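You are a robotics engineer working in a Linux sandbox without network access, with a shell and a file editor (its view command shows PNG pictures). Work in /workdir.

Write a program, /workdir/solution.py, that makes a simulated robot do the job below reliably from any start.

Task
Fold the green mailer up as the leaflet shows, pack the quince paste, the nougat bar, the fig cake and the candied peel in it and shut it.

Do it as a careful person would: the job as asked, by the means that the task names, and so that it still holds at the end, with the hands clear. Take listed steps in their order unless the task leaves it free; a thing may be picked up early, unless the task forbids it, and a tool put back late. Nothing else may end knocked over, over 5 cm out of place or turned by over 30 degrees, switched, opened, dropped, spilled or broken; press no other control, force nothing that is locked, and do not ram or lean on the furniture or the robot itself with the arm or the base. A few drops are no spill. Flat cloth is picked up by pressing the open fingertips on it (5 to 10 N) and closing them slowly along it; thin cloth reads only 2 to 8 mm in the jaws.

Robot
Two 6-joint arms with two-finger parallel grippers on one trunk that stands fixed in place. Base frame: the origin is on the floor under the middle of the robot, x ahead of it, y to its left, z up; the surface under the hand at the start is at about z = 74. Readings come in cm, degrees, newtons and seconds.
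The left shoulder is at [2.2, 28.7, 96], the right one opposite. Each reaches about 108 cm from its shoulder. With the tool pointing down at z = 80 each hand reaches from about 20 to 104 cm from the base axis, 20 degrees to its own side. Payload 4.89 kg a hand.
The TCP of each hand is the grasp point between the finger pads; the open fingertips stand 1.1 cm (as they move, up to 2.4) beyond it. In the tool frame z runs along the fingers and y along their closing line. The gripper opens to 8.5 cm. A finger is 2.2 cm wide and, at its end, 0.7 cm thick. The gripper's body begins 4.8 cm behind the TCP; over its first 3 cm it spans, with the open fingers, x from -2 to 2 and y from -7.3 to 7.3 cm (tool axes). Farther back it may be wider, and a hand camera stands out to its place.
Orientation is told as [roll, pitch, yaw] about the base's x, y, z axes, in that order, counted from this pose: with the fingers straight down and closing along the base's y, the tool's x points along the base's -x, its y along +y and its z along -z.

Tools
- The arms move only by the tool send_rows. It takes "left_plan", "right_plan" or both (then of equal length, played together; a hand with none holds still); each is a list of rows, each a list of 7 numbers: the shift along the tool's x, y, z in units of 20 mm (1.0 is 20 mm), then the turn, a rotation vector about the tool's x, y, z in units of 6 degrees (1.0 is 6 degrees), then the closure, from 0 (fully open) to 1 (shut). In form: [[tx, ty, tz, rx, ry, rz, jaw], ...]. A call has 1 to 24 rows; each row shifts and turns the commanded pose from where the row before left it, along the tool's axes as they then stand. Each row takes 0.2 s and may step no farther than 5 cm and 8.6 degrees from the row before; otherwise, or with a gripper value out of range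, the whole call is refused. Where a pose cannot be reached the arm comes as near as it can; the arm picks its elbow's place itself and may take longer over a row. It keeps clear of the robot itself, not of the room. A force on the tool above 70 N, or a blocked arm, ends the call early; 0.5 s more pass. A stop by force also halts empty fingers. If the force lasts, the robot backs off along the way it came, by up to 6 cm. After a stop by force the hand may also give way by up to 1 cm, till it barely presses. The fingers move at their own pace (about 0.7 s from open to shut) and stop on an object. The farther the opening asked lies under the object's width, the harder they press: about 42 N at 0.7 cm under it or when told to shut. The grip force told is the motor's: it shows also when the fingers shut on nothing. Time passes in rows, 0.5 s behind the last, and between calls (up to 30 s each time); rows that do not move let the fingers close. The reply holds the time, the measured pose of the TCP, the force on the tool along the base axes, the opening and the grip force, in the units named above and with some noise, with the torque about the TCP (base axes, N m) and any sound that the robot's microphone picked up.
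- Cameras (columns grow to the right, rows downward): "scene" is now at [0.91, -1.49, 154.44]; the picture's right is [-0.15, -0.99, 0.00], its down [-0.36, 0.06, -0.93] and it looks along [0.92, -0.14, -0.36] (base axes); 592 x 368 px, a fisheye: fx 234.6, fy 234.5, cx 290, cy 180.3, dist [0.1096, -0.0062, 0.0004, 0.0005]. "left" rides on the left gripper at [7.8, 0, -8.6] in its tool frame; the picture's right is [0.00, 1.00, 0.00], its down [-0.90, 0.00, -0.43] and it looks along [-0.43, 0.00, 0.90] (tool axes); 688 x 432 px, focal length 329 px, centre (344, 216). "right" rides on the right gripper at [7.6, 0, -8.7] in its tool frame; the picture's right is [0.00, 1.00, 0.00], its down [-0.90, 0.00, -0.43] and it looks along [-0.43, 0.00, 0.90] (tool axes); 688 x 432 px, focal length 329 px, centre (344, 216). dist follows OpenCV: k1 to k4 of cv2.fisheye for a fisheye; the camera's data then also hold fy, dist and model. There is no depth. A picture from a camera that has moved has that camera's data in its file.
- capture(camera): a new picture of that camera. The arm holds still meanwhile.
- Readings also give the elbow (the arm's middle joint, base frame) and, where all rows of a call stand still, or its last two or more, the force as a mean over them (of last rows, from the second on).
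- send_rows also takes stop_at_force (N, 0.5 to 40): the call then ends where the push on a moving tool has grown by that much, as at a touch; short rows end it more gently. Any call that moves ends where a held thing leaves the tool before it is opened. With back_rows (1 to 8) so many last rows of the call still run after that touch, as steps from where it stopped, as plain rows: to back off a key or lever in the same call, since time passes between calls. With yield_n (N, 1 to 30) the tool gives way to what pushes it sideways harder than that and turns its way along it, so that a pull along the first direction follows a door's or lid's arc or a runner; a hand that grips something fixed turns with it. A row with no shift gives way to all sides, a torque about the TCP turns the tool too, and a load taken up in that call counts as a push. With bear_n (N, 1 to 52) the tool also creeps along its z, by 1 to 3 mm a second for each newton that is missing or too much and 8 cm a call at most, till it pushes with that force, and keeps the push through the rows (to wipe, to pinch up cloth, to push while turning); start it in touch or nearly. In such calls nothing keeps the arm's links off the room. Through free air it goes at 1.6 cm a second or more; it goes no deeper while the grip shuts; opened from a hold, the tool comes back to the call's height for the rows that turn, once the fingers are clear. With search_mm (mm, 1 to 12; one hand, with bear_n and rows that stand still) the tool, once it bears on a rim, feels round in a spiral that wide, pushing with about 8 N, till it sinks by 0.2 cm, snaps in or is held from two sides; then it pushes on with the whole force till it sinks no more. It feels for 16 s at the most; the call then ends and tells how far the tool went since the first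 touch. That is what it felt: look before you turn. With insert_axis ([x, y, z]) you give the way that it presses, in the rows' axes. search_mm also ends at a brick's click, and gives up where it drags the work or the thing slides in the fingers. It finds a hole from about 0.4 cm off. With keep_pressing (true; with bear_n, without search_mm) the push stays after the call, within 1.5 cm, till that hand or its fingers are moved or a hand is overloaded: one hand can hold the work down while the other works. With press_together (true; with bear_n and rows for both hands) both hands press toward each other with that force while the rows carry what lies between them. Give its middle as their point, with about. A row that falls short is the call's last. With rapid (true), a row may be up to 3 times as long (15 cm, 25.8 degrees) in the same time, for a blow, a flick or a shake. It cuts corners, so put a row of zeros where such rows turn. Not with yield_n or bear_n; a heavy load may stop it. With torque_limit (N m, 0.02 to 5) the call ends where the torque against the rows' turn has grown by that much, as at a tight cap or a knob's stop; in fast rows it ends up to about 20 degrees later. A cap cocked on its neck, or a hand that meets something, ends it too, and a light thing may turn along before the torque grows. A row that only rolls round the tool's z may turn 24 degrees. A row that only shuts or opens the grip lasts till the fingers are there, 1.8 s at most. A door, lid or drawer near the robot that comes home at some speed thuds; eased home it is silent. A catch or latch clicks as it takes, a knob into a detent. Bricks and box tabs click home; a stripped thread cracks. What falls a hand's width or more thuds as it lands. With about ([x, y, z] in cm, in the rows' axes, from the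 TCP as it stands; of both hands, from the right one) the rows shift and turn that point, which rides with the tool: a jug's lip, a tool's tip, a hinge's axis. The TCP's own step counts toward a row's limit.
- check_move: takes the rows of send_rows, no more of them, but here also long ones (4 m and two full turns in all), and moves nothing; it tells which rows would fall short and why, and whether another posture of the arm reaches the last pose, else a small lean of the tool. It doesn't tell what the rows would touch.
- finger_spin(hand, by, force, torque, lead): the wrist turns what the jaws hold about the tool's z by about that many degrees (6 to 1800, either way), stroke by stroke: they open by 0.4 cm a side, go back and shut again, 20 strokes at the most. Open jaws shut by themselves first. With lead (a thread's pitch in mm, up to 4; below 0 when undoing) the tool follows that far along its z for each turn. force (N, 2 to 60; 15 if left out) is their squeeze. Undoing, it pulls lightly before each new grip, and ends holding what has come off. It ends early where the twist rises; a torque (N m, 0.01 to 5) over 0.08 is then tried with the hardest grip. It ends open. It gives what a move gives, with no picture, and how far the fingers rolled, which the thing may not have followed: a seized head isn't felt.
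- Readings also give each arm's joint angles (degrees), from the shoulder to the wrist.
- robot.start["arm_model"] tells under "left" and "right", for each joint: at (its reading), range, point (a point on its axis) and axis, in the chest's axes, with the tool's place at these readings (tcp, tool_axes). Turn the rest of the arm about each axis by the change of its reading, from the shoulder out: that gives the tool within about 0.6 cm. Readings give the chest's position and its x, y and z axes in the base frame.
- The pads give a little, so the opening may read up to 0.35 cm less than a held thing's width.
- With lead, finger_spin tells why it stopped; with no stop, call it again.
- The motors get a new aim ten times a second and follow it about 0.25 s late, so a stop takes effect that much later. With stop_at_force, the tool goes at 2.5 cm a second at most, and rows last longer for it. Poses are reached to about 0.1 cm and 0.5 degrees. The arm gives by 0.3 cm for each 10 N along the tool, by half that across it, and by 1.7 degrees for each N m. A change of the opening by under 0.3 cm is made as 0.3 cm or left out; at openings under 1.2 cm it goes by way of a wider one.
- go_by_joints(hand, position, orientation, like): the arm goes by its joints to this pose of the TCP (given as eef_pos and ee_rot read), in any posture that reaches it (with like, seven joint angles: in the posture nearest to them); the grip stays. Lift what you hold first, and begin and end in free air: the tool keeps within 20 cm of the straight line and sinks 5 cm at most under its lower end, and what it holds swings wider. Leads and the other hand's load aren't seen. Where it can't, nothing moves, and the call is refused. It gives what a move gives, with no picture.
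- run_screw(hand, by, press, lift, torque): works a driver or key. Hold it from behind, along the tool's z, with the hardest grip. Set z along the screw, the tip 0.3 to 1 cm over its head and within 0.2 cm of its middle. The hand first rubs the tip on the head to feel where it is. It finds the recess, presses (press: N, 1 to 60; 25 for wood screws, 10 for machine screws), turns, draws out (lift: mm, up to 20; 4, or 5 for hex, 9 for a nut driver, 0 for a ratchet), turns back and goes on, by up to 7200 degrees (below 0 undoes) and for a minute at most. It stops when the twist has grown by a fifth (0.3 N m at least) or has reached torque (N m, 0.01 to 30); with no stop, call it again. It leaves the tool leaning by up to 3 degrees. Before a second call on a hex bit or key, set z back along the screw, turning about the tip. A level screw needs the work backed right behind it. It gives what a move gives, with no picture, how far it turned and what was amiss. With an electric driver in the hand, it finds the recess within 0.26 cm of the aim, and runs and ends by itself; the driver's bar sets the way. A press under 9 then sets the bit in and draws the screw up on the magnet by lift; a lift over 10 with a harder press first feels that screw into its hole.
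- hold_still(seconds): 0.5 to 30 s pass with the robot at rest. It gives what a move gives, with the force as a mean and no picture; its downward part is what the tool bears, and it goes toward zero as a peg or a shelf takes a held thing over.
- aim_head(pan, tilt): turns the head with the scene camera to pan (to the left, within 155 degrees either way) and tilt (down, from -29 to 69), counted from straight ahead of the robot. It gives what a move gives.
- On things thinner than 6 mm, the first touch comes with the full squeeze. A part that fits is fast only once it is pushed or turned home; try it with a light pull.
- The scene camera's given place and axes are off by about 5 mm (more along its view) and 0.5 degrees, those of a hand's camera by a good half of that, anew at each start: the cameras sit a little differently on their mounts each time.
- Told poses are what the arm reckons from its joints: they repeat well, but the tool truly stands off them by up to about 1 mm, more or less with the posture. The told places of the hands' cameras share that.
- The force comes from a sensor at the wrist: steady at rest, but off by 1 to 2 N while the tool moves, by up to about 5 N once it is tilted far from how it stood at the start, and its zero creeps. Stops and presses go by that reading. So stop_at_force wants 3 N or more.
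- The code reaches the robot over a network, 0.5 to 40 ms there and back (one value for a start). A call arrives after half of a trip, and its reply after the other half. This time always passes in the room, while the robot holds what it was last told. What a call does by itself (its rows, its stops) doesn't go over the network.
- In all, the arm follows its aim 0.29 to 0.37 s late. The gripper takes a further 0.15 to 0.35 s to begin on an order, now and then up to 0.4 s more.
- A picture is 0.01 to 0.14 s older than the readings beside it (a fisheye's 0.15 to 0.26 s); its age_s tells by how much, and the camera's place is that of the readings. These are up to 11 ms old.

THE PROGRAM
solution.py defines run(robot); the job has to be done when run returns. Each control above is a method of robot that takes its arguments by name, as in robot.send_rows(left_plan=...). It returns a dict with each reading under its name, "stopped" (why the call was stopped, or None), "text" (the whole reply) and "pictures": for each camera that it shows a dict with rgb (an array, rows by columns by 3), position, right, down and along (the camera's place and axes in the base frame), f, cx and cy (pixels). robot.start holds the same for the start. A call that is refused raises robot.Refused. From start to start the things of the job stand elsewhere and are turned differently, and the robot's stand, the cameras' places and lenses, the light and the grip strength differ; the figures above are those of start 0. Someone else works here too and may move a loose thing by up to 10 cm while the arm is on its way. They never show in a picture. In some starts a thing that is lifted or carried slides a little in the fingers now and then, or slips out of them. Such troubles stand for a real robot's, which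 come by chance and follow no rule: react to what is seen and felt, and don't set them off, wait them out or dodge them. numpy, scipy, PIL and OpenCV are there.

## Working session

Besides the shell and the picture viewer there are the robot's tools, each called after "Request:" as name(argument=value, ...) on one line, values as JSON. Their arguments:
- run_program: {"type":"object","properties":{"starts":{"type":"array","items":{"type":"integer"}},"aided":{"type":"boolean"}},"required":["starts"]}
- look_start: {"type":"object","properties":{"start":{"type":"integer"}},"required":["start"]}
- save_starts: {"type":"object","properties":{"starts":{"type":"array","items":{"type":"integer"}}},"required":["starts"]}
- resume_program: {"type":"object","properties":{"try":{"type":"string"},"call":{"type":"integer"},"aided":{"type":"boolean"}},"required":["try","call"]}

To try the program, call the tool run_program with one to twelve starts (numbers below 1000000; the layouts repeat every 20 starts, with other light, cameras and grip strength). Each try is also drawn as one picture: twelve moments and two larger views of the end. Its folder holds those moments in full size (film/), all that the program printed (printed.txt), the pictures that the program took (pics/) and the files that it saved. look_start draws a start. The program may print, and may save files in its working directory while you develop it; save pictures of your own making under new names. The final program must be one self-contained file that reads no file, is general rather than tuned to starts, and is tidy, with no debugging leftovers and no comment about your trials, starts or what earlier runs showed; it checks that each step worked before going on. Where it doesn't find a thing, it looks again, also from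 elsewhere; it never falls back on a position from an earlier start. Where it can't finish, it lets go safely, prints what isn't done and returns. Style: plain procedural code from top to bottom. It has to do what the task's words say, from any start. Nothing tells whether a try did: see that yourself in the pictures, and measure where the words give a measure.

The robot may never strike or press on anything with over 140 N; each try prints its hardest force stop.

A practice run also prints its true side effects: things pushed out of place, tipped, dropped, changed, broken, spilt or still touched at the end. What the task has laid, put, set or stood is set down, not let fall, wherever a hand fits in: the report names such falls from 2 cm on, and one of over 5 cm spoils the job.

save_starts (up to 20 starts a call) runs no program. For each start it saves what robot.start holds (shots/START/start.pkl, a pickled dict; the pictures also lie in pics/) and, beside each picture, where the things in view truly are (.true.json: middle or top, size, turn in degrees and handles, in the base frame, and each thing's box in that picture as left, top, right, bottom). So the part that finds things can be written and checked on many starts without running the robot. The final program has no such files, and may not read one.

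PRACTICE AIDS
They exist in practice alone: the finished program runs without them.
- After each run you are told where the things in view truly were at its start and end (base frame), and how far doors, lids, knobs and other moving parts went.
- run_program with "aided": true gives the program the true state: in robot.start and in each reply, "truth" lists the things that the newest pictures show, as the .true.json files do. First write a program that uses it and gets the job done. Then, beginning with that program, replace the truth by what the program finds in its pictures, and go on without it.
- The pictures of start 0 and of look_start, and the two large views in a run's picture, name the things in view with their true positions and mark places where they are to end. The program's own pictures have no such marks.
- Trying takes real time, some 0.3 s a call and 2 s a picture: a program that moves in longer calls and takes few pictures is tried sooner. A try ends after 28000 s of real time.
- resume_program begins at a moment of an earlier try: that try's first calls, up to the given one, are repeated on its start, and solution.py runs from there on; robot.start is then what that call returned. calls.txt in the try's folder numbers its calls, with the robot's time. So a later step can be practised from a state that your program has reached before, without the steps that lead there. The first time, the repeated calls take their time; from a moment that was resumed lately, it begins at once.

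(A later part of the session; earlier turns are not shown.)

```bash
cd /workdir && cat p3_clear.py p4_fold.py
```

```text
# ---------------------------------------------------------------- making room

def locate_sweets(names):
    """Survey the table, from other places too if need be, till these cartons are seen."""
    for where in ((46, 68, 28), (54, 76, 42), (44, 66, 16)):
        found = find_sweets(survey(*where))
        state['sweets'].update(found)
        if all(name in found for name in names):
            return
    raise Trouble('not found: ' + ', '.join(name for name in names if name not in found))


def on_sweet(name, place, quarter, pitch, gap=None, height=0.0):
    """The jaws on a carton at this place: across its length for an even quarter turn, else across its width."""
    size = SWEETS[name][0]
    squeeze = size[quarter % 2] - 0.5
    return pose((0, 0, size[2] - 0.8 + height), turn(U, pitch) @ CAMERA_FRONT, gap or squeeze,
                place=place + vec(0, 0, 90 * quarter), shut_to=squeeze)


def best_quarter(name, side, quarters):
    """The grip that keeps the fingers off the other cartons and has the hand lean toward its shoulder or outward."""
    place, size = state['sweets'][name], SWEETS[name][0]

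    def cost(quarter):
        grip = place + vec(0, 0, 90 * quarter)
        fingers = to_base([(way * (size[quarter % 2] / 2 + 1.5), 0, 0) for way in (1, -1)], grip)[:, :2]
        room = min(np.linalg.norm(fingers - other[:2], axis=1).min()
                   for other_name, other in state['sweets'].items() if other_name != name)
        return abs(wrap(grip[2] + 90 - side * np.interp(place[0], (70, 90), (50, 5)))) + 60 * max(0, 5.2 - room)

    return min(quarters, key=cost)


def pick(name, side, pitch, quarters):
    """Take a carton after a last look from just above it, and lift it a little. Returns the grip's quarter turn."""
    for _ in range(5):
        place, quarter = state['sweets'][name], best_quarter(name, side, quarters)
        wide = min(OPEN, SWEETS[name][0][quarter % 2] + 1.8)
        over = shifted(on_sweet(name, place, quarter, pitch, OPEN), back=7)
        move({side: [shifted(over, 12 * W), over]}, hold=2)
        seen = find_sweets([capture(side)]).get(name)
        if seen is None:
            move({side: shifted(over, 14 * W)})
            locate_sweets([name])
            continue
        seen[2] = place[2] + wrap(seen[2] - place[2], 180)
        state['sweets'][name] = seen
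        if np.hypot(*(seen - place)[:2]) > 1.5 or abs(seen[2] - place[2]) > 10:
            continue
        move({side: shifted(on_sweet(name, seen, quarter, pitch, wide), back=2.5)}, step=2)
        if not move({side: on_sweet(name, seen, quarter, pitch, wide)}, step=1, touch=6):
            move({side: on_sweet(name, seen, quarter, pitch)}, hold=5)
            if holding(side):
                move({side: on_sweet(name, seen, quarter, pitch, height=2.8)}, step=1, carrying=True)
                return quarter
        let_go(side, wide, back=7)
    raise Trouble(f'the {name} could not be picked up')


def free_of_others(name, spot):
    return all(np.hypot(*(spot[:2] - other[:2])) > 10.5 for key, other in state['sweets'].items() if key != name)


def well_placed(name):
    x, y, _ = place = state['sweets'][name]
    return 34 < -state['side'][name] * y < 58 and x < 82 and free_of_others(name, place)


def set_aside(name):
    """Carry a carton low over the table to a free spot beside the work."""
    side = state['side'][name]
    quarter = pick(name, side, 20, range(4))
    place = state['sweets'][name]
    spots = [vec(x, -side * y, place[2]) for x in np.arange(state['edge'] + 9, 79, 3) for y in range(38, 55, 4)]
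    spot = min((spot for spot in spots if free_of_others(name, spot)), key=lambda spot: np.linalg.norm(spot - place))
    move({side: on_sweet(name, spot, quarter, 20, height=2.8)}, step=2.5, hold=1, carrying=True)
    move({side: on_sweet(name, spot, quarter, 20)}, step=0.7, hold=1, touch=5, carrying=True)
    state['sweets'][name] = spot
    let_go(side, SWEETS[name][0][quarter % 2] + 1.4, back=7)
    move({side: shifted(state['aim'][side], 14 * W, gap=OPEN)})


# Inner corners of the blank's outline, each with the way that it opens. Two shut fingertips that stand on the table
# in a pair of opposite corners slide and turn the blank between them.
CORNER_PAIRS = [(((14.6 * m, -5.7), (m, -1)), ((-u * m, v), (-m, 1))) for m in (1, -1) for u, v in ((14.6, 5.7), (8.7, 21.6))]


def cage(corners, quarter, place, clear=0.25, height=-0.06):
    axes = turn(W, 90 * quarter) @ CAMERA_FRONT
    reach = vec(tip_radius(axes, U), tip_radius(axes, V)) + clear
    return {side: pose((*(corner + opening * reach), height), axes, place=place)
            for side, (corner, opening) in zip(HAND, corners)}


def blank_way(goal, swing):
    """The blank's places on its way: to the open middle of the table, round by swing, and on to the goal if it is due."""
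    def about(pivot, yaw):
        return vec(*(pivot - (turn(W, yaw) @ vec(0, 4.5, 0))[:2]), yaw)

    start = state['place']
    if abs(swing) < 8 and abs(wrap(goal[2] - start[2])) < 8:
        return [start, vec(*goal[:2], start[2] + swing)]
    pivot = vec(state['edge'] + 20, 0)
    way = [start] + [about(pivot, start[2] + part) for part in np.linspace(0, swing, 9)]
    return way + [vec(*goal[:2], way[-1][2])] * int(abs(wrap(goal[2] - way[-1][2])) < 3)


def slide_blank(goal):
    """One stroke with the pair of corners that suits the arms best."""
    left_over, plans = wrap(goal[2] - state['place'][2]), []
    for limit in (75, 55, 35, 15, 0):
        way = blank_way(goal, np.clip(left_over, -limit, limit))
        quarter = round(wrap(-90 - (way[0][2] + way[-1][2]) / 2) / 90)
        for corners in CORNER_PAIRS + [pair[::-1] for pair in CORNER_PAIRS]:
            tips = np.array([[hand[0] for hand in cage(corners, quarter, place).values()] for place in way])
            span = tips[:, 1] - tips[:, 0]
            skew = np.degrees(np.abs(np.arctan2(span[:, 0], span[:, 1]))).max()
            strain = max(0, skew - 50) + 10 * max(0, state['edge'] + 0.3 - tips[..., 0].min(), tips[..., 0].max() - 88)
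            plans.append((10 * strain + 0.2 * skew + abs(wrap(goal[2] - way[-1][2])), corners, quarter, way))
    _, corners, quarter, way = min(plans, key=lambda plan: plan[0])

    def hands(*steps):
        return {side: [cage(corners, quarter, *step)[side] for step in steps] for side in HAND}

    move(hands((way[0], 1.2, 18), (way[0], 1.2, 1.2)), hold=1)
    move(hands((way[0], 1.2), (way[0],)), step=0.7)
    move(hands(*((place,) for place in way[1:])), step=0.8, swing=4, hold=1)
    move(hands((way[-1], 0.9), (way[-1], 0.9, 18)), step=3)
    state['place'] = way[-1]


def place_blank():
    """Bring the blank square to the table's edge, with its front wall standing out over it."""
    goal = vec(state['edge'] + 7.5, 0, -90)
    for _ in range(8):
        place = find_blank(over_blank(state['place']))
        place = find_blank(survey()) if place is None else place
        if place is None:
            raise Trouble('the flat mailer is not to be seen')
        state['place'], off = place, place - goal
        if -0.6 < off[0] < 1.1 and abs(off[1]) < 4 and abs(wrap(off[2])) < 5:
            return
        attempt(slide_blank, goal)
    raise Trouble('the flat mailer could not be slid to the edge of the table')
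# ---------------------------------------------------------------- folding the box
# Creases spring back to about six tenths of their fold, so each is bent well past square and held a moment.

def pressing(side, point, axes, gap, depth):
    """Poses above, just over and pressed on the flat card; depth is the give of the arm."""
    lowest = 0.75 * tip_radius(axes, W) + abs(axes[2, 1]) * gap / 2
    return [pose((*point, 0.3 + lowest + height), axes, gap, side) for height in (6, 0.8, -depth)]


def under_front(u, radius, angle, clear, beyond):
    """The right fingers under the blank's front edge, when that is swung up about a crease radius behind it."""
    axes = turn(U, 30) @ CAMERA_FRONT
    edge = vec(u, -11.37 + radius * (1 - cos(angle)), radius * sin(angle))
    return pose(edge + axes @ vec(1.1 + clear, 0, beyond), axes)


def pushing(crease, along, normal, distance, axes, side=1):
    """The shut fingers against the back of a panel that runs along from its crease and is pushed to normal."""
    return pose(crease + distance * along - (0.15 + tip_radius(axes, normal)) * normal, axes, 0, side)


def start_back_crease():
    """Lift the overhanging front of the blank about the back crease, so that the lid stays off the table."""
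    hold = pressing(-1, (3, 8.7), turn(U, -20) @ turn(V, 35) @ CAMERA_OUTSIDE, 0, 0.6)
    move({-1: hold[:2], 1: [under_front(3, 17, 0, 1.2, beyond) for beyond in (-8, -2)]}, hold=1)
    move({-1: hold[2], 1: [under_front(3, 17, 0, 1.2, 3.2), under_front(3, 17, 0, 0.55, 3.6)]}, step=1, hold=1)
    move({1: shifted(state['aim'][1], 4 * W)}, step=0.8)
    move({1: [under_front(3, 17, angle, 0, 2) for angle in range(20, 71, 10)]}, step=2, hold=2)
    wait(4)
    move({1: [under_front(3, 17, angle, 0, 2) for angle in range(60, 19, -10)]
          + [under_front(3, 17, 10, 1.5, 0)]}, step=3)
    move({-1: shifted(hold[1], 6 * W)}, step=2)


def fold_front_wall():
    axes = turn(U, -33) @ CAMERA_FRONT
    hold = pressing(-1, (1, 1.6), axes, OPEN, 1.1)
    move({-1: pose((12, 4, 19), turn(U, -15) @ CAMERA_OUTSIDE, 0, -1), 1: pose((12, -17, 15), turn(U, 20) @ CAMERA_FRONT)})
    if state['folds']['back wall'] < 15:
        start_back_crease()
    move({-1: [pose((1, 3.6, 10), axes, OPEN, -1), pose((1, 3, 6), axes, OPEN, -1)],
          1: [under_front(2.4, 5.72, 0, 1.5, -3), under_front(2.4, 5.72, 0, 1.2, 3.2)]}, hold=1)
    move({-1: hold[1:]}, step=1, hold=1)
    move({1: under_front(2.4, 5.72, 0, 0.55, 3.6)}, step=0.5)
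    move({1: shifted(state['aim'][1], 3.6 * W)}, step=0.6)

    def at(angle):
        if angle <= 60:
            return under_front(2.4, 5.72, angle, 0, 1.8)
        lean = turn(U, np.interp(angle, (60, 120), (30, 35))) @ CAMERA_FRONT
        return pushing(vec(2.4 * (150 - angle) / 90, -5.65, 0.15), vec(0, -cos(angle), sin(angle)),
                       vec(0, sin(angle), cos(angle)), 3.8, lean)

    move({1: [at(angle) for angle in range(30, 136, 15)]}, step=1)
    move({1: [at(145), at(152)]}, step=0.3, hold=2)
    wait(6)
    move({1: [at(angle) for angle in range(140, 59, -20)] + [pose((8, -14, 11), turn(U, 20) @ CAMERA_FRONT)]})
    move({-1: [pose((1, 3.6, 9), axes, OPEN, -1), pose((8, 0, 19), turn(U, -15) @ CAMERA_FRONT, OPEN, -1)]}, step=3)


def fold_back_wall():
    """Swing the lid over from behind, then slide down it to bend the back crease alone."""
    start = min(state['folds']['back wall'], 80)
    slant, steep = turn(V, 45) @ CAMERA_FRONT, turn(V, 10) @ CAMERA_FRONT

    def at(angle, distance=19.6, axes=slant, u=6.5, clear=0.0):
        normal = vec(0, -sin(angle), cos(angle))
        crease = vec(u, 5.65, 0.15) - (clear + 3.4 * max(0, cos(angle))) * normal
        return pushing(crease, vec(0, cos(angle), sin(angle)), normal, distance, axes)

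    hold = pressing(-1, (17.8, 0), turn(V, 30) @ CAMERA_OUTSIDE, OPEN, 0.9)
    move({-1: hold[:2], 1: [aside(1), shifted(at(start, u=19, clear=1), 5 * W), at(start, u=15, clear=1)]}, hold=1)
    move({-1: hold[2]}, step=0.6)
    move({1: at(start, clear=1)}, step=1.5)
    move({1: [at(angle) for angle in range(40, 131, 10) if angle > start] + [at(139, 17, steep, 2)]}, step=3, hold=1)
    move({1: [at(145, 12, steep, 1), at(150, 7, steep, 1), at(154, 5, steep, 1)]}, step=1.5)
    move({1: at(160, 4.8, steep, 1)}, step=0.3, hold=1)
    wait(12)
    move({1: [at(150, 7, steep, 1), at(143, 12, steep, 1), at(136, 17, steep, 2)]
          + [at(angle) for angle in (125, 110, 100, 90, 82)] + [pose((22, 9, 24), slant)]})
    move({-1: shifted(hold[0], back=8)})


FRONT_CORNER = dict(u=6, w=3.3, lean=30)


def front_pinch(side, gap=0.0, back=0.0, tip_up=0.0, u=3.5, w=2.8, lean=22):
    """This side's hand on the front wall; tip_up tips the box about its bottom edge on that side."""
    axes, pivot = turn(V, lean) @ CAMERA_OUTSIDE, vec(9.9, 0, 0)
    tip = vec(u, -5.7, w) - back * axes[:, 2]
    tipped = turn(V, tip_up)
    return pose(pivot + tipped @ (tip - pivot), tipped @ axes, gap, side, shut_to=0)


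def grip_front(side, **where):
    move({side: [front_pinch(side, 4, 12, **where), front_pinch(side, 4, 4.5, **where)]})
    if move({side: front_pinch(side, 4, **where)}, step=1.5, touch=8):
        raise Trouble('the fingers met something over the front wall')
    set_jaws(side, 0)
    if not 0.15 < finger_gap(side) < 0.6:
        raise Trouble('the front wall is not between the fingers')


def let_go(side, gap=3.4, back=12):
    set_jaws(side, gap)
    move({side: shifted(state['aim'][side], back=back)}, step=3)


def fold_ears(side):
    """Fold the two ears of this side in over the floor, while the other hand holds the box."""
    axes = turn(V, 54) @ CAMERA_FRONT

    def at(wall, angle, w):
        return pushing(vec(9.5, 5.65 * wall, w), vec(cos(angle), -wall * sin(angle), 0),
                       vec(-sin(angle), -wall * cos(angle), 0), 3.7, axes, side)

    grip_front(-side)
    for wall, name, lead in ((-1, 'front', [(20, -11, 10), (13, -11, 3)]),
                             (1, 'back', [(18.5, 0, 3), (18.5, 11, 2.6), (13.3, 11, 2.6)])):
        if state['folds'][f'{HAND[side]} {name} ear'] > 70:
            continue
        move({side: [aside(side)] + [pose(point, axes, 0, side) for point in lead]})
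        move({side: [at(wall, angle, 2.6) for angle in (-35, 0, 20, 40, 60, 80, 100)]
              + [at(wall, 120, 2.2), at(wall, 135, 1.9), at(wall, 152, 1.6)]}, step=2.5, hold=2)
        wait(6)
        move({side: [at(wall, angle, 1.8) for angle in (120, 100, 80, 60)]
              + [pose((19, 3 * wall, 4), axes, 0, side)]}, step=3)
    move({side: aside(side)})
    let_go(-side)


def raise_side_wall(side):
    """Tip the box to get a finger under the side flap and crease its outer wall."""
    axes = turn(V, 48) @ CAMERA_FRONT

    def at(angle):
        return pushing(vec(9.83, 0, 0.15), vec(cos(angle), 0, sin(angle)), vec(-sin(angle), 0, cos(angle)),
                       10, axes, side)

    move({side: [aside(side), pose((27, 0, 3), axes, 0, side)]})
    move({-side: [front_pinch(-side, tip_up=angle) for angle in (4, 8, 13)]}, step=1, swing=3, hold=1)
    move({side: pose((19.7, 0, 1.1), axes, 0, side)}, step=2)
    move({-side: [front_pinch(-side, tip_up=angle) for angle in (8, 4, 0)]}, step=1, swing=3, hold=1)
    move({side: [at(angle) for angle in (20, 30, 45, 60, 75, 90)]}, step=2, hold=1)
    move({side: [at(angle) for angle in (70, 50, 32)] + [pose((23, 0, 5), axes, 0, side)]}, step=3)


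def roll_side_wall(side):
    """Roll the inner wall over the ears with the open jaws, and press its tabs into their slots."""
    def hand(lean):
        return turn(U, np.interp(lean, (34, 45), (9, 5))) @ turn(V, lean) @ CAMERA_FRONT

    def jaws(inner_tip, lean, gap):
        return pose(inner_tip + vec(cos(lean), 0, -sin(lean)) * gap / 2, hand(lean), gap, side)

    def lifting(angle):
        along, normal = vec(cos(angle), 0, sin(angle)), vec(-sin(angle), 0, cos(angle))
        return jaws(vec(10.22, 0, -0.24) + 9.8 * along - 0.2 * normal, 45, 5.5)

    def rolling(angle, lean, gap=None):
        top = vec(9.83 - 0.67 * sin(angle / 2), 0, 5.96 + 0.67 * cos(angle / 2))
        tip = top + 3.3 * vec(-sin(angle), 0, cos(angle)) + 0.15 * vec(cos(angle), 0, sin(angle))
        tip += vec(0.5, 0, -0.5) * max(0, 1 - angle / 45)
        return jaws(tip, lean, gap or (9.98 - tip[0]) / cos(lean))

    def astride(w, gap, lean=0):
        return jaws(vec(9.98 - gap * cos(lean), 0, w + gap * sin(lean)), lean, gap)

    clicks_before = state['clicks']
    move({side: pose((22, 0, 4.5), hand(45), 5.5, side)}, hold=2)
    move({side: [lifting(angle) for angle in (45, 60, 75)] + [rolling(angle, 45, 5.5) for angle in (0, 20)]}, step=2)
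    move({side: [rolling(angle, 45, 5.5) for angle in (40, 60, 75, 90)]}, step=1.5, hold=1)
    for angle, lean in ((112, 34), (135, 22)):
        move({side: rolling(angle, lean)}, step=1, swing=5, hold=2)
    move({side: [astride(3.2, 3.2, 10), astride(1.2, 3.4)]}, step=0.7, swing=5, hold=2)
    # Rising while the jaws close lifts the tabs over the floor, where they would jam.
    for w, gap in ((1.5, 2.8), (1.9, 2.3), (2.3, 1.8), (2.7, 1.3), (3.0, 1.0)):
        move({side: astride(w, gap)}, step=0.2, hold=2)
    set_jaws(side, 0)
    move({side: shifted(state['aim'][side], -1.3 * W)}, step=0.2, hold=2, touch=20)
    # The outer finger keeps the wall upright while the inner one climbs onto its top and presses the tabs home.
    set_jaws(side, 2)
    for w, gap, lean in ((3, 2, 0), (4, 2.3, 15), (4.7, 2.3, 30), (5.1, 2.3, 45), (5.6, 1.25, 48)):
        move({side: astride(w, gap, lean)}, step=0.5, swing=5, hold=1)
    move({side: astride(4.4, 1.25, 48)}, step=0.2, hold=3)
    move({side: astride(7.2, 1.25, 48)}, step=0.7)
    for v, w in ((0, 5), (-3, 4.8), (1.6, 4.7)):
        if state['clicks'] >= clicks_before + 2:
            break
        move({side: [pose((9.4, v, height), hand(0), 0, side) for height in (8.5, 7)]}, step=1.5, hold=3)
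        move({side: pose((9.4, v, w), hand(0), 0, side)}, step=0.3, hold=2)
        move({side: pose((9.4, v, 8), hand(0), 0, side)}, step=1.5)
    move({side: [shifted(state['aim'][side], back=4), aside(side)]})


def fold_side(side):
    grip_front(-side)
    if state['folds'][f'{HAND[side]} outer wall'] < 30:
        raise_side_wall(side)
    else:
        move({side: [aside(side), pose((25, 0, 5), turn(V, 45) @ CAMERA_FRONT, 0, side)]})
    roll_side_wall(side)
    let_go(-side)


def slide_box(goal):
    """Slide the box over the table by its front wall."""
    grip_front(-1)
    state['place'] = goal
    move({-1: front_pinch(-1)}, step=1.2, swing=3, hold=1)
    let_go(-1)


def lid_lean():
    """How far the lid leans forward from upright."""
    return state['folds']['back wall'] + state['folds']['lid'] - 90


def lid_pinch(side, wall, lean, gap=0.0, back=0.0):
    """This side's hand on the top corner of the lid, with the back wall at this angle and the lid leaning forward by lean."""
    axes = turn(U, lean) @ turn(V, 40) @ CAMERA_OUTSIDE
    tip = vec(5, 5.65 + 5.8 * cos(wall), 0.15 + 5.8 * sin(wall)) + turn(U, lean) @ W * 9.65
    return pose(tip - back * axes[:, 2], axes, gap, side, shut_to=0)


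def grip_lid(side):
    wall, lean = state['folds']['back wall'], lid_lean()
    move({side: [lid_pinch(side, wall, lean, OPEN, back) for back in (9, 0.5)]}, step=3, hold=1)
    move({side: lid_pinch(side, wall, lean)}, hold=5)
    if not 0.15 < finger_gap(side) < 0.6:
        raise Trouble('the lid is not between the fingers')


def lean_lid_back():
    """Bend the lid back at its own crease, so that its wings stand clear of the side flaps and of the hands."""
    start = state['folds']['back wall'], lid_lean()
    grip_front(-1, **FRONT_CORNER)
    grip_lid(1)
    move({1: [lid_pinch(1, *step) for step in np.linspace(start, (122, -17), 6)]}, step=0.7, swing=4, hold=1)
    wait(5)
    move({1: [lid_pinch(1, wall, -17) for wall in (112, 102, 92)]}, step=0.7)
    let_go(1, gap=6, back=9)
    let_go(-1)
```

```bash
cd /workdir && cat p5_pack.py p6_lid.py p7_run.py; cat dev.py; cat build.sh rl.sh rs.sh
```

```text
# ---------------------------------------------------------------- packing

# Each carton's row in the box (its v) and how far the hand leans away from the lid there.
ROWS = {'quince paste': (2.6, 25), 'nougat bar': (-1.9, 10), 'fig cake': (-1.9, 10), 'candied peel': (2.6, 25)}


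def slot(name):
    return vec(7.05 - SWEETS[name][0][0] / 2, ROWS[name][0], 0.3)


def pack(name):
    """Set a carton in its corner, tilted a little so that the hand clears the side wall."""
    side, pitch, (length, _, height) = state['side'][name], ROWS[name][1], SWEETS[name][0]
    tilt = turn(V, -8)

    def at(bottom, gap=length - 0.5):
        tip = bottom + length / 2 * sin(8) * W + tilt @ W * (height - 0.8)
        return pose(tip, tilt @ turn(U, pitch) @ CAMERA_FRONT, gap, side, shut_to=length - 0.5)

    move({side: pose((30, -2, 22), CAMERA_FRONT, OPEN, side)})
    pick(name, side, pitch, (0, 2))
    home = slot(name)
    move({side: [at(vec(30, -2, 2.6)), at(vec(21, -2, 2.6)), at(vec(18, -2, 7.3)), at(home + 7 * W), at(home + 2.5 * W)]},
         step=2.5, hold=1, carrying=True)
    if not holding(side):
        raise Trouble(f'the {name} slipped out')
    move({side: at(home + 0.1 * W)}, step=0.7, hold=1, touch=6, carrying=True)
    set_jaws(side, length + 0.4)
    move({side: [at(home + tilt @ W * 7, length + 0.4), at(home + 12 * W, length + 0.4), aside(side, OPEN)]}, step=2.5)
# ---------------------------------------------------------------- shutting the lid

def lid_top(lean):
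    """The middle of the tuck flap's crease, with the lid leaning forward from upright by this angle."""
    return vec(0, 5.65 - 10.94 * sin(lean), 5.95 + 10.94 * cos(lean))


def fold_wing(side):
    """Fold this side's wing forward, while the other hand sets the lid upright and holds it so."""
    axes = turn(V, 50) @ CAMERA_FRONT

    def at(angle):
        return pushing(vec(8.7, 5.6, np.interp(angle, (95, 155), (12.6, 11.5))), vec(cos(angle), -sin(angle), 0),
                       vec(-sin(angle), -cos(angle), 0), 4, axes, side)

    grip_lid(-side)
    if lid_lean() < -10:
        move({-side: [lid_pinch(-side, 90, lean) for lean in (-10, 0, 10, 20, 28)]}, step=1, swing=4, hold=12)
    move({-side: lid_pinch(-side, 90, 0)}, step=1, swing=4)
    move({side: [aside(side), pose((20, 10, 13), axes, 0, side), at(-35)]})
    move({side: [at(angle) for angle in (0, 20, 45, 70, 95, 120, 140, 158)]}, step=1, hold=2)
    wait(6)
    move({side: [at(angle) for angle in (130, 110, 90, 70)] + [pose((18, 1, 13), axes, 0, side), aside(side)]}, step=2)
    let_go(-side, gap=6, back=9)


def fold_tuck():
    """Pinch the tuck flap and turn it forward about its crease, leaning the lid back to give the wrist room."""
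    def at(fold, lean, gap=0.0, back=0.0):
        flap = turn(U, fold + lean)
        axes = flap @ turn(V, 10) @ CAMERA_OUTSIDE
        return pose(lid_top(lean) + flap @ vec(3, 0, 1.7) - back * axes[:, 2], axes, gap, shut_to=0)

    start = max(0.0, state['folds']['tuck flap']), lid_lean()
    grip_front(-1, **FRONT_CORNER)
    move({1: [at(*start, OPEN, 7), at(*start, OPEN, 0.5)]}, step=3, hold=1)
    move({1: at(*start)}, hold=5)
    if not 0.15 < finger_gap(1) < 0.6:
        raise Trouble('the tuck flap is not between the fingers')
    move({1: [at(*p) for p in np.linspace(start, (124, -44), 13)]}, swing=5, hold=1)
    wait(6)
    move({1: [at(*p) for p in np.linspace((114, -44), (71, -14), 7)]}, swing=5)
    let_go(1, gap=4.2, back=7)
    move({1: pose((12, -4, 26), turn(U, 20) @ turn(V, 20) @ CAMERA_OUTSIDE, OPEN)})
    let_go(-1)


def shut_lid():
    """Carry the lid down with the jaws astride its top corner, one finger on the lid and one on the tuck flap."""
    def hand(pitch, far_tip, gap):
        axes = turn(U, pitch) @ CAMERA_OUTSIDE
        return pose(far_tip + axes[:, 1] * gap / 2, axes, gap)

    def behind(lean, v=0.0, w=0.0):
        return hand(np.interp(lean, (-20, 12), (0, -20)), lid_top(lean) + vec(1, 0.15 + v, w - 1.3), OPEN)

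    def astride(lean, fold, reach=3.2):
        pitch = max(-20, lean - (180 - fold) / 2)
        spread = pitch - lean + 180 - fold
        gap = reach * (sin(spread) + cos(spread) * sin(lean - pitch) / cos(lean - pitch)) + 0.3
        near_tip = lid_top(lean) + turn(U, lean + fold) @ vec(1, 0.15, reach)
        return hand(pitch, near_tip + turn(U, pitch) @ V * gap, gap)

    def on_lid(lean, pitch, gap):
        return hand(pitch, vec(1, 5.65, 5.95) + turn(U, lean) @ vec(0, 0.15, 7.75), gap)

    def backstop(v=0.0, w=0.0):
        axes = turn(W, 35) @ turn(V, 55) @ CAMERA_FRONT
        return pose((-1, 5.8 + tip_radius(axes, V) + v, 2.8 + w), axes, 0, -1)

    lean = lid_lean()
    grip_front(-1, **FRONT_CORNER)
    move({1: [behind(lean, 2, 7), behind(lean, 2)]}, step=3, hold=1)
    move({1: [behind(angle) for angle in np.linspace(lean, 12, 4)]}, step=1, hold=1)
    for step in ((13, 72, 4.3), (14, 82, 4.2), (15, 92, 4.0), (16, 102, 3.7), (17, 111, 3.3)):
        move({1: astride(*step)}, step=0.7, swing=4, hold=3)
    let_go(-1, back=10)
    beside = pose((24, 8, 17), turn(W, 20) @ turn(V, 40) @ CAMERA_FRONT, 0, -1)
    move({-1: [aside(-1), beside, backstop(6, 3), backstop(1.5)]})
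    move({-1: backstop()}, step=0.5, hold=1)
    move({1: [astride(angle, 111) for angle in (26, 35, 44, 53)]}, step=0.7, swing=4)
    if move({1: [astride(angle, 111) for angle in (59, 65, 71)]}, step=0.4, swing=4, hold=1, touch=9):
        raise Trouble('the lid met something on its way down')
    move({1: [on_lid(72, 24, 4.2), on_lid(74, 10, 4.6)]}, step=0.5, swing=4)
    move({1: [on_lid(angle, 5, 5.5) for angle in (80, 86, 93)]}, step=0.3, swing=4, touch=14)
    wait(4)
    move({1: shifted(state['aim'][1], 8 * W), -1: [backstop(5, 3), beside]}, step=3)




# ---------------------------------------------------------------- the job

def back_off():
    """Set down a carton that is still held, let go, and draw both hands back and up."""
    for side in HAND:
        if holding(side) and finger_gap(side) > 2.5:
            position = state['aim'][side][0]
            move({side: shifted(state['aim'][side], W * (TABLE + 2 - position[2]))}, step=0.7, touch=5)
    move({side: shifted(state['aim'][side], gap=min(OPEN, finger_gap(side) + 1.5)) for side in HAND}, hold=4)
    move({side: shifted(state['aim'][side], back=7 * (state['aim'][side][0][2] < TABLE + 26)) for side in HAND}, step=1.5)
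    move({side: shifted(state['aim'][side], W * max(0, TABLE + 26 - state['aim'][side][0][2])) for side in HAND}, step=3)


def attempt(action, *arguments):
    try:
        action(*arguments)
    except (Trouble, state['robot'].Refused) as trouble:
        print('Backing off:', trouble)
        back_off()


def fold(creases, action, *arguments, along=()):
    """Carry out a fold, and again while a crease stands amiss.

    creases tells the least, the usual and the greatest angle of each; along tells where other creases usually end up.
    """
    for _ in range(3):
        attempt(action, *arguments)
        look(dict(along, **{name: usual for name, (_, usual, _) in creases.items()}))
        amiss = [name for name, (least, _, most) in creases.items() if not least < state['folds'][name] < most]
        if not amiss:
            return
    raise Trouble('not folded as it should be: ' + ', '.join(amiss))


def make_room():
    calibrate()
    locate_sweets(SWEETS)
    for first, second in (('quince paste', 'candied peel'), ('nougat bar', 'fig cake')):
        side = 1 if state['sweets'][first][1] < state['sweets'][second][1] else -1
        state['side'].update({first: side, second: -side})
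    for _ in range(4):
        for name in sorted(SWEETS, key=lambda name: abs(state['sweets'][name][1])):
            if not well_placed(name):
                attempt(set_aside, name)
        locate_sweets(SWEETS)
        if all(map(well_placed, SWEETS)):
            return
    raise Trouble('the cartons could not be moved out of the way')


def fold_box():
    place_blank()
    fold({'front wall': (76, 86, 120)}, fold_front_wall, along={'floor': 0, 'back wall': 33})
    fold({'back wall': (84, 92, 120)}, fold_back_wall, along={'floor': 0, 'left back ear': -25, 'right back ear': -25})
    attempt(slide_box, vec(max(state['edge'] + 10, 55), 0, -90))
    look({})
    fold({'lid': (-45, -20, -8)}, lean_lid_back)
    for side, hand in HAND.items():
        fold({hand + ' front ear': (70, 88, 120), hand + ' back ear': (70, 88, 120)}, fold_ears, side)
    for side, hand in reversed(HAND.items()):
        clicks = state['clicks']
        for _ in range(2):
            if state['clicks'] == clicks:
                fold({hand + ' outer wall': (82, 90, 100)}, fold_side, side)


def in_box(place):
    u, v, _ = (vec(*place[:2], TABLE) - to_base((0, 0, 0))) @ turn(W, state['place'][2])
    return abs(u) < 8 and abs(v) < 5


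def pack_box():
    for name in ROWS:
        for _ in range(3):
            attempt(pack, name)
            state['sweets'].pop(name)
            state['sweets'].update(find_sweets(look({}), 2.05))
            if name not in state['sweets']:
                locate_sweets([name])
            if in_box(state['sweets'][name]):
                break
        else:
            raise Trouble(f'the {name} is not in the mailer')


def shut_box():
    for side, hand in HAND.items():
        fold({hand + ' wing': (84, 90, 130)}, fold_wing, side, along={'lid': 0})
    fold({'tuck flap': (62, 72, 120)}, fold_tuck, along={'lid': -14})
    fold({'lid': (85, 90, 100)}, shut_lid, along={'tuck flap': 90})


def run(robot):
    state.update(robot=robot, reply=robot.start, clicks=0, folds=dict(FLAT), sweets={}, side={},
                 mount={side: np.zeros(6) for side in HAND})
    state['aim'] = {side: (*measured(side), OPEN) for side in HAND}
    steps = {'make room': make_room, 'fold the mailer': fold_box, 'pack it': pack_box, 'shut it': shut_box}
    try:
        for name in list(steps):
            steps[name]()
            del steps[name]
        print('The mailer is folded, packed and shut.')
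    except (Trouble, robot.Refused) as trouble:
        print(f'Not done: {", ".join(steps)} ({trouble}).')
        try:
            back_off()
        except (Trouble, robot.Refused) as trouble:
            print('The hands could not be drawn clear:', trouble)
import os,pickle,inspect,time,traceback,copy
exec(compile(open('/workdir/main.py').read(),'main.py','exec'))
np.set_printoptions(precision=2,suppress=True,linewidth=200)
DEV=dict(n=0,truth={},prev={},k=0)
def log(*a):
    with open('log.txt','a') as f: print(*a,file=f)
def trace(*a):
    with open('trace.txt','a') as f: print(*a,file=f)
def fm(v,n=1): return ' '.join(f'{x:.{n}f}' for x in v)
def sh(n): return ''.join(w[0] for w in n.split()).upper() if n!='lid' else n
def where():
    return '<'.join(f'{f.function}:{f.lineno}' for f in inspect.stack(0) if f.filename=='main.py' and f.function not in('move','wait','attempt','run','fold'))[:70]
class Proxy:
    def __init__(s,r): s.r=r; s.start=r.start; s.Refused=r.Refused
    def __getattr__(s,name):
        def f(*a,**k):
            r=getattr(s.r,name)(*a,**k); DEV['n']+=1
            for t in r.get('truth',[]) if name=='capture' else []: DEV['truth'][t['name'].replace('green mailer ','')]=dict(t,n=DEV['n'])
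            if name!='capture':
                ex=[l for l in r['text'].split('\n') if l and not l.startswith(('clock','left_','right_','chest','head pan','left joints','right joints','stops so far'))]
                o=f"#{DEV['n']} [{r['clock']:.0f}] {where()}"
                pl=state.get('place'); pl=(0,0,-90) if pl is None else pl; B=turn(W,pl[2])
                for h in('left','right'):
                    R=Rotation.from_euler('xyz',r[h+'_ee_rot'],degrees=True).as_matrix()@np.diag([-1,1,-1]); g=r[h+'_finger_gap']
                    p=(vec(*r[h+'_eef_pos'])+R[:,2]*tip_length(g)-vec(pl[0],pl[1],74))@B
                    o+=f" |{h[0]} {fm(p)} F {fm(vec(*r[h+'_contact_force'])@B,0)} g{g:.2f}/{r[h+'_finger_force']:.0f}"
                trace(o,*ex)
                if ex and not(k.get('stop_at_force') and not r['stopped'] and 'heard' not in r['text']): log('  !!',f"#{DEV['n']}",where(),' / '.join(ex)[:170])
                DEV['t']=r['clock']
            return r
        return f
def keep(tag,**k):
    pickle.dump(dict(state={a:b for a,b in state.items() if a!='robot'},truth=DEV['truth'],n=DEV['n'],**k),open(f"s{DEV['n']:04d}_{tag}.pkl",'wb'))
def slim(P): return [{k:v for k,v in p.items() if k not in('smooth','green','free','telling')} for p in P]
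def cmp_place():
    m=DEV['truth'].get('green mailer')
    if not m or state.get('place') is None: return f"place {fm(state['place'])}" if state.get('place') is not None else ''
    return f"place {fm(state['place'])} err {fm(state['place'][:2]-m['centre'][:2],2)} {wrap(state['place'][2]-m['yaw']):.1f}"+(f" TILT {m['tilt']}" if m['tilt'] else '')
_look=look
def look(expected,*a,**k):
    before=copy.deepcopy({x:state[x] for x in('place','folds')}); P=None
    try: P=_look(expected,*a,**k); return P
    finally:
        P=P or DEV['pics']; state['robot'].capture(camera='scene')
        o=f"#{DEV['n']} [{DEV['t']:.0f}] look {cmp_place()} ag {agreement(P,state['place'],state['folds']):.2f} clicks {state['clicks']}"
        for n,a in state['folds'].items():
            t=DEV['truth'].get(n.replace('wing','lid wing'),{}).get('now',a)
            if n in expected or abs(t-DEV['prev'].get(n,(0,0))[1])>3 or abs(a-DEV['prev'].get(n,(0,0))[0])>3: o+=f' {sh(n)}={a:.0f}/{t:.0f}'; DEV['prev'][n]=a,t
        log(o); keep('look',before=before,expected=expected,pics=slim(P))
_tp=take_pictures
def take_pictures(p):
    DEV['pics']=P=_tp(p); return P
_fs=find_sweets
def find_sweets(P,*a):
    f=_fs(P,*a); T=DEV['truth']
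    log(f"#{DEV['n']} sweets",' '.join(f"{n[0]}:{fm(v,0)}"+(f"({fm(v[:2]-T[n]['centre'][:2])} {wrap(v[2]-T[n]['yaw'],180):.0f})" if n in T else '') for n,v in f.items()))
    return f
def watch(names):
    for n in names:
        if n not in globals(): continue
        def w(*a,_f=globals()[n],_n=n,**k):
            keep(_n)
            try: return _f(*a,**k)
            except Trouble as e: log('TROUBLE',_n,e); raise
            finally:
                if _n in('calibrate',): log(f"#{DEV['n']}",_n,cmp_place(),'edge',state.get('edge'),state['mount'])
                if _n in('place_blank',): log(f"#{DEV['n']} [{DEV['t']:.0f}]",_n,cmp_place())
                if _n in('slide_blank',): log(f"#{DEV['n']}",_n,fm(state['place']))
                if _n in('set_aside','pack'): log(f"#{DEV['n']}",_n,a[0])
        globals()[n]=w
watch('calibrate make_room set_aside place_blank slide_blank start_back_crease fold_front_wall fold_back_wall slide_box lean_lid_back fold_ears fold_side pack fold_wing fold_tuck shut_lid'.split())
_run=run
def run(robot):
    try: _run(Proxy(robot))
    except Exception: log(traceback.format_exc()[-600:])
def resume(robot,path):
    d=pickle.load(open(path,'rb')); state.update(d['state'],robot=Proxy(robot)); DEV['n']=d['n']; DEV['t']=0
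def snap(cams,names,tag=''):
    T={}
    for c in cams:
        for t in state['robot'].capture(camera=c).get('truth',[]): T[t['name'].replace('green mailer ','')]=t
    log(f"#{DEV['n']}",tag,' '.join(f"{sh(n)}={t['now']:.0f}" for n,t in sorted(T.items()) if 'now' in t and any(k in n for k in names)),
        (f"tilt {T['green mailer']['tilt']}" if T.get('green mailer',{}).get('tilt') else ''))
def snapping(func,cams,names):
    mv=move
    def m(*a,**k):
        r=mv(*a,**k); fr=inspect.stack(0)
        if any(f.function==func for f in fr[1:3]): snap(cams,names,open('trace.txt').read().strip().split('\n')[-1].split('<')[0].split(']')[-1]+' |'+open('trace.txt').read().strip().split('\n')[-1].split('|',1)[1][:90])
        return r
    globals()['move']=m
cd /workdir; cat p1_base.py p2_see.py p3_clear.py p4_fold.py p5_pack.py p6_lid.py p7_run.py > main.py
d=$(ls -d /workdir/runs/* | tail -1); cut -c1-240 $d/log.txt
# short log of runs with this prefix
for d in /workdir/runs/$1*; do echo "== ${d##*/}"; grep -v -e sweets -e 'held thing left' -e '] place_blank' -e ' pack [a-z]' -e 'set_aside [a-z]' -e 'roll_side_wall.*as much as' $d/log.txt | sed -E 's/ place [-0-9. ]+ err [-0-9. ]+ ag/ ag/; s/ \{1: .*//; s/; the commanded.*//; s/<(fold|pack|shut)_box:[0-9]+//; s/ clicks / c/' | cut -c1-150; done
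```

```bash
cd /workdir && diff main_v1.py main.py; ls runs | tail -22; sh rs.sh 050 | head -150
```

```text
563c563
< # Inner corners of the blank's outline, each with the way that it opens. Two shut fingertips just over the table
---
> # Inner corners of the blank's outline, each with the way that it opens. Two shut fingertips that stand on the table
568c568
< def cage(corners, quarter, place, clear=0.25, height=0.1):
---
> def cage(corners, quarter, place, clear=0.25, height=-0.06):
607c607
<     move(hands(*((place,) for place in way[1:])), step=1.2, swing=4, hold=1)
---
>     move(hands(*((place,) for place in way[1:])), step=0.8, swing=4, hold=1)
804c804,805
<     move({side: shifted(state['aim'][side], -1.9 * W)}, step=0.2, hold=2, touch=28)
---
>     move({side: shifted(state['aim'][side], -1.3 * W)}, step=0.2, hold=2, touch=20)
>     # The outer finger keeps the wall upright while the inner one climbs onto its top and presses the tabs home.
806,808c807,813
<     move({side: astride(3, 2)}, step=0.5)
<     move({side: astride(8, 2)}, step=1.5)
<     for v, w in ((0, 5.1), (-3, 4.9), (1.6, 4.9)):
---
>     for w, gap, lean in ((3, 2, 0), (4, 2.3, 15), (4.7, 2.3, 30), (5.1, 2.3, 45), (5.6, 1.25, 48)):
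>         move({side: astride(w, gap, lean)}, step=0.5, swing=5, hold=1)
>     move({side: astride(4.4, 1.25, 48)}, step=0.2, hold=3)
>     move({side: astride(7.2, 1.25, 48)}, step=0.7)
>     for v, w in ((0, 5), (-3, 4.8), (1.6, 4.7)):
>         if state['clicks'] >= clicks_before + 2:
>             break
812,814c817
<         if state['clicks'] >= clicks_before + 2:
<             break
<     move({side: [pose((10, -2, 11), hand(0), 0, side), aside(side)]})
---
>     move({side: [shifted(state['aim'][side], back=4), aside(side)]})
039_start2
040_start2
041_start2
041_start7
042_start2
043_start2
044_start2
045_start11
045_start2
045_start4
046_start11
047_start4
048_start11
049_start11
050_start100
050_start104
050_start107
050_start113
050_start118
051_start11
052_start100
053_start100
== 050_start100
#12 calibrate place 77.8 -14.7 -36.0 err -0.05 -0.09 0.0 edge 58.10000000000047
#66 slide_blank 65.6 0.0 -90.0
#74 slide_blank 65.6 0.0 -90.0
#81 slide_blank 65.6 0.0 -90.0
#106 [200] look ag 0.98 c0 F=-0/-0 FW=84/85 BW=32/-0 RFE=-11/-8 LFE=-7/-8
#121 [248] look ag 0.97 c0 F=0/0 BW=94/-0 lid=6/7 RFE=-7/-8 RBE=-27/-25 LBE=-25/-25
#132 [265] look ag 0.97 c0 RFE=-11/-8
#149 [300] look ag 0.98 c0 BW=88/-0 lid=-24/-22 RIW=4/-0
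#168 [351] look ag 0.98 c0 BW=85/-0 RFE=89/86 RBE=92/83
#187 [402] look ag 0.98 c0 LFE=90/87 LBE=89/85
#229 [484] look ag 0.97 c0 RBE=96/83 LOW=52/50 LWT=45/48 LIW=72/64
  !! #252 roll_side_wall:810<fold_side:823 heard: click, click
#261 [545] look ag 0.97 c2 FW=90/85 BW=89/-0 LBE=89/90 LOW=91/90 LWT=90/87 LIW=90/92
  !! #288 roll_side_wall:810<fold_side:823 heard: click, click
#297 [615] look ag 0.96 c4 RFE=86/90 ROW=91/90 RWT=90/88 RIW=90/92
#313 [648] look ag 0.96 c4 FW=90/90 BW=90/89
#329 [681] look ag 0.95 c4 RW=3/0
#346 [716] look ag 0.95 c4
  !! #355 pack:895 stopped in row 5 (right hand): the force on the tool changed by as much as was asked
#362 [748] look ag 0.95 c4
#378 [791] look ag 0.93 c4 lid=-1/0 TF=-4/0 RW=86/92 LW=-3/0
#392 [826] look ag 0.93 c4 lid=-1/0 LW=93/93
#411 [867] look ag 0.93 c4 lid=-11/-13 TF=65/71
#437 [924] look ag 0.92 c4 lid=100/91 TF=90/88
  !! #439 grip_front:721<shut_lid:969 stopped in row 2 (left hand): the force on the tool changed by as much as was asked
TROUBLE shut_lid the fingers met something over the front wall
#447 [938] look ag 0.92 c4 lid=88/91 TF=90/88
== 050_start104
#12 calibrate place 54.5 -8.0 -87.1 err 0.09 0.00 -0.1 edge 38.20000000000019
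  !! #37 set_aside:557<make_room:1033 stopped in row 5 (right hand): the force on the tool changed by as much as was asked
#80 slide_blank 45.7 0.0 -90.0
#87 slide_blank 45.7 0.0 -90.0
#112 [189] look ag 0.98 c0 F=0/0 FW=83/85 BW=33/-0 RFE=-10/-9 LFE=-8/-9 LIW=-4/0
#127 [236] look ag 0.97 c0 F=0/0 BW=95/-0 lid=5/7 RBE=-29/-27 LBE=-30/-27
#138 [254] look ag 0.97 c0 BW=90/-0 LIW=2/0
#155 [288] look ag 0.98 c0 BW=87/-0 lid=-19/-20 LBE=-26/-27 LIW=-3/0
#174 [338] look ag 0.98 c0 BW=84/-0 RFE=89/87 RBE=91/86
#193 [388] look ag 0.98 c0 LFE=90/85 LBE=87/85 RIW=-4/-0
#235 [469] look ag 0.97 c0 LOW=51/50 LWT=45/48 LIW=72/65
  !! #257 roll_side_wall:810<fold_side:823 heard: click, click
#266 [528] look ag 0.97 c2 FW=90/85 BW=88/-0 LBE=87/90 LOW=90/90 LWT=90/89 RIW=1/-0 LIW=90/91
  !! #292 roll_side_wall:807<fold_side:823 heard: click, click
#303 [600] look ag 0.96 c4 ROW=91/90 RWT=90/93 RIW=90/86
#320 [634] look ag 0.96 c4 FW=89/90 BW=89/89
#336 [666] look ag 0.95 c4
#353 [702] look ag 0.95 c4
  !! #363 pack:895 stopped in row 5 (right hand): the force on the tool changed by as much as was asked
#370 [739] look ag 0.95 c4 LFE=90/90
#386 [781] look ag 0.93 c4 lid=1/0 TF=-4/0 RW=88/92
#400 [817] look ag 0.93 c4 lid=1/0 LW=90/92
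#419 [858] look ag 0.94 c4 lid=-14/-15 TF=70/72
#446 [918] look ag 0.92 c4 lid=120/91 TF=90/88
  !! #448 grip_front:721<shut_lid:969 stopped in row 2 (left hand): the force on the tool changed by as much as was asked
TROUBLE shut_lid the fingers met something over the front wall
#456 [932] look ag 0.92 c4 lid=89/91 TF=90/88
== 050_start107
#12 calibrate place 77.0 10.9 -165.6 err 0.09 -0.11 -0.6 edge 53.1000000000004
#44 slide_blank 60.6 0.0 -90.6
#52 slide_blank 60.6 0.0 -90.0
#59 slide_blank 60.6 0.0 -90.0
#66 slide_blank 60.6 0.0 -90.0
#73 slide_blank 60.6 0.0 -90.0
#98 [190] look ag 0.98 c0 F=0/0 FW=83/85 BW=32/-0 RFE=-10/-10 LFE=-6/-10
#113 [238] look ag 0.96 c0 F=3/3 BW=98/-0 lid=6/8 RBE=-27/-27 LBE=-29/-27 LW=-3/-0
#124 [256] look ag 0.96 c0 RFE=-17/-10 LFE=-9/-10 LBE=-26/-27 ROW=-4/-0 RIW=5/0
#141 [290] look ag 0.97 c0 BW=91/-0 lid=-21/-20 LW=0/-0
#160 [342] look ag 0.97 c0 FW=87/85 BW=87/-0 RFE=93/87 RBE=90/84 RIW=1/0
#179 [394] look ag 0.97 c0 LFE=90/87 LBE=89/85
  !! #205 roll_side_wall:807<fold_side:823 heard: click, click
#216 [466] look ag 0.97 c2 FW=91/85 BW=90/-0 LBE=89/90 LOW=93/90 LWT=90/93 LIW=90/86
  !! #244 roll_side_wall:810<fold_side:823 heard: click, click
#253 [538] look ag 0.96 c4 lid=-18/-20 ROW=95/90 RWT=90/89 RIW=90/90
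#270 [573] look ag 0.96 c4 RBE=91/90
#287 [610] look ag 0.95 c4 FW=91/90 BW=91/89
#303 [644] look ag 0.95 c4
  !! #313 pack:895 stopped in row 5 (right hand): the force on the tool changed by as much as was asked
#320 [679] look ag 0.94 c4
#336 [722] look ag 0.92 c4 lid=1/0 TF=-4/0 RW=85/92
#350 [758] look ag 0.93 c4 lid=2/0 LW=93/93
#369 [799] look ag 0.94 c4 lid=-14/-14 TF=69/72
#396 [859] look ag 0.92 c4 BW=95/91 lid=100/91 TF=90/88
  !! #398 grip_front:721<shut_lid:969 stopped in row 2 (left hand): the force on the tool changed by as much as was asked
TROUBLE shut_lid the fingers met something over the front wall
#406 [873] look ag 0.92 c4 lid=91/91 TF=90/88
== 050_start113
#12 calibrate place 68.5 16.2 -58.1 err -0.03 -0.01 -0.1 edge 48.00000000000033
  !! #59 set_aside:557<make_room:1033 stopped in row 5 (right hand): the force on the tool changed by as much as was asked
#87 slide_blank 55.5 0.0 -90.0
#95 slide_blank 55.5 0.0 -90.0
#102 slide_blank 55.5 0.0 -90.0
#109 slide_blank 55.5 0.0 -90.0
#134 [234] look ag 0.98 c0 F=0/0 FW=82/84 BW=32/0 RFE=-6/-5 LFE=-4/-5
#149 [280] look ag 0.97 c0 F=0/0 BW=96/0 lid=5/8 RBE=-30/-28 LBE=-30/-28 LW=-4/0
#160 [297] look ag 0.96 c0 BW=93/0 RFE=-11/-5 LBE=-26/-28
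#177 [330] look ag 0.97 c0 BW=89/0 lid=-22/-20 ROW=-3/0 RIW=5/0 LW=-0/0
#196 [380] look ag 0.97 c0 BW=84/0 RFE=81/86 RBE=90/86 LIW=-3/0
#215 [431] look ag 0.97 c0 FW=85/84 LFE=91/84 LBE=89/87
#258 [516] look ag 0.97 c0 LOW=51/50 LWT=45/47 LIW=70/64
  !! #280 roll_side_wall:810<fold_side:823 heard: click, click
#289 [574] look ag 0.97 c2 FW=90/84 BW=88/0 RBE=94/86 LOW=91/90 LWT=90/89 LIW=90/90
#326 [643] look ag 0.96 c4 lid=-19/-20 RFE=87/90 ROW=91/90 RWT=90/93 RIW=90/86
#342 [674] look ag 0.95 c4 FW=89/90 BW=89/89
#359 [708] look ag 0.95 c4
  !! #369 pack:895 stopped in row 5 (right hand): the force on the tool changed by as much as was asked
#376 [744] look ag 0.95 c4
  !! #386 pack:895 stopped in row 5 (right hand): the force on the tool changed by as much as was asked
#393 [781] look ag 0.94 c4
#409 [824] look ag 0.92 c4 lid=1/0 TF=-3/0 RW=88/93
#423 [858] look ag 0.92 c4 lid=1/1 RW=85/93 LW=93/92
#442 [899] look ag 0.93 c4 lid=-14/-14 TF=69/72
#468 [955] look ag 0.91 c4 BW=93/91 lid=90/91 TF=90/88
== 050_start118
#12 calibrate place 61.3 -8.1 -179.9 err -0.05 0.13 0.1 edge 38.000000000000185
  !! #46 set_aside:557<make_room:1033 stopped in row 5 (right hand): the force on the tool changed by as much as was asked
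#63 slide_blank 53.7 1.2 -104.9
#72 slide_blank 45.5 0.0 -90.0
#80 slide_blank 45.5 0.0 -90.0
#87 slide_blank 45.5 0.0 -90.0
#112 [216] look ag 0.98 c0 F=0/0 FW=82/84 BW=32/-0 RFE=-10/-6 LFE=-4/-6 LIW=-3/0
#127 [263] look ag 0.96 c0 F=1/1 BW=96/-0 lid=4/7 RFE=-6/-6 RBE=-31/-28 LBE=-30/-28 LW=-5/0
#138 [282] look ag 0.96 c0 BW=93/-0
#155 [316] look ag 0.97 c0 BW=88/-0 lid=-18/-18 RFE=-12/-6 LBE=-27/-28 RIW=4/0 LW=1/0
#174 [367] look ag 0.97 c0 BW=83/-0 RFE=90/87 RBE=90/86
#193 [419] look ag 0.97 c0 LFE=90/86 LBE=89/84
#236 [505] look ag 0.97 c0 FW=89/84 LBE=89/90 LOW=91/90 LWT=90/70 LIW=90/108
  !! #258 roll_side_wall:810<fold_side:823 heard: click, click
#267 [563] look ag 0.97 c2 BW=87/-0 LOW=91/90 LWT=90/89 LIW=90/91
  !! #293 roll_side_wall:807<fold_side:823 heard: click, click
#304 [636] look ag 0.95 c4 lid=-15/-19 ROW=92/90 RWT=90/93 RIW=90/87
#320 [670] look ag 0.95 c4 FW=89/90 BW=88/89
#337 [706] look ag 0.95 c4
#353 [738] look ag 0.95 c4
#369 [771] look ag 0.94 c4
#385 [814] look ag 0.92 c4 lid=2/1 TF=-3/0 RW=94/92
#399 [849] look ag 0.92 c4 lid=1/1 RW=90/92 LW=92/92
#418 [892] look ag 0.93 c4 lid=-14/-14 TF=69/72
#444 [950] look ag 0.91 c4 BW=93/91 lid=89/91 TF=90/88
```

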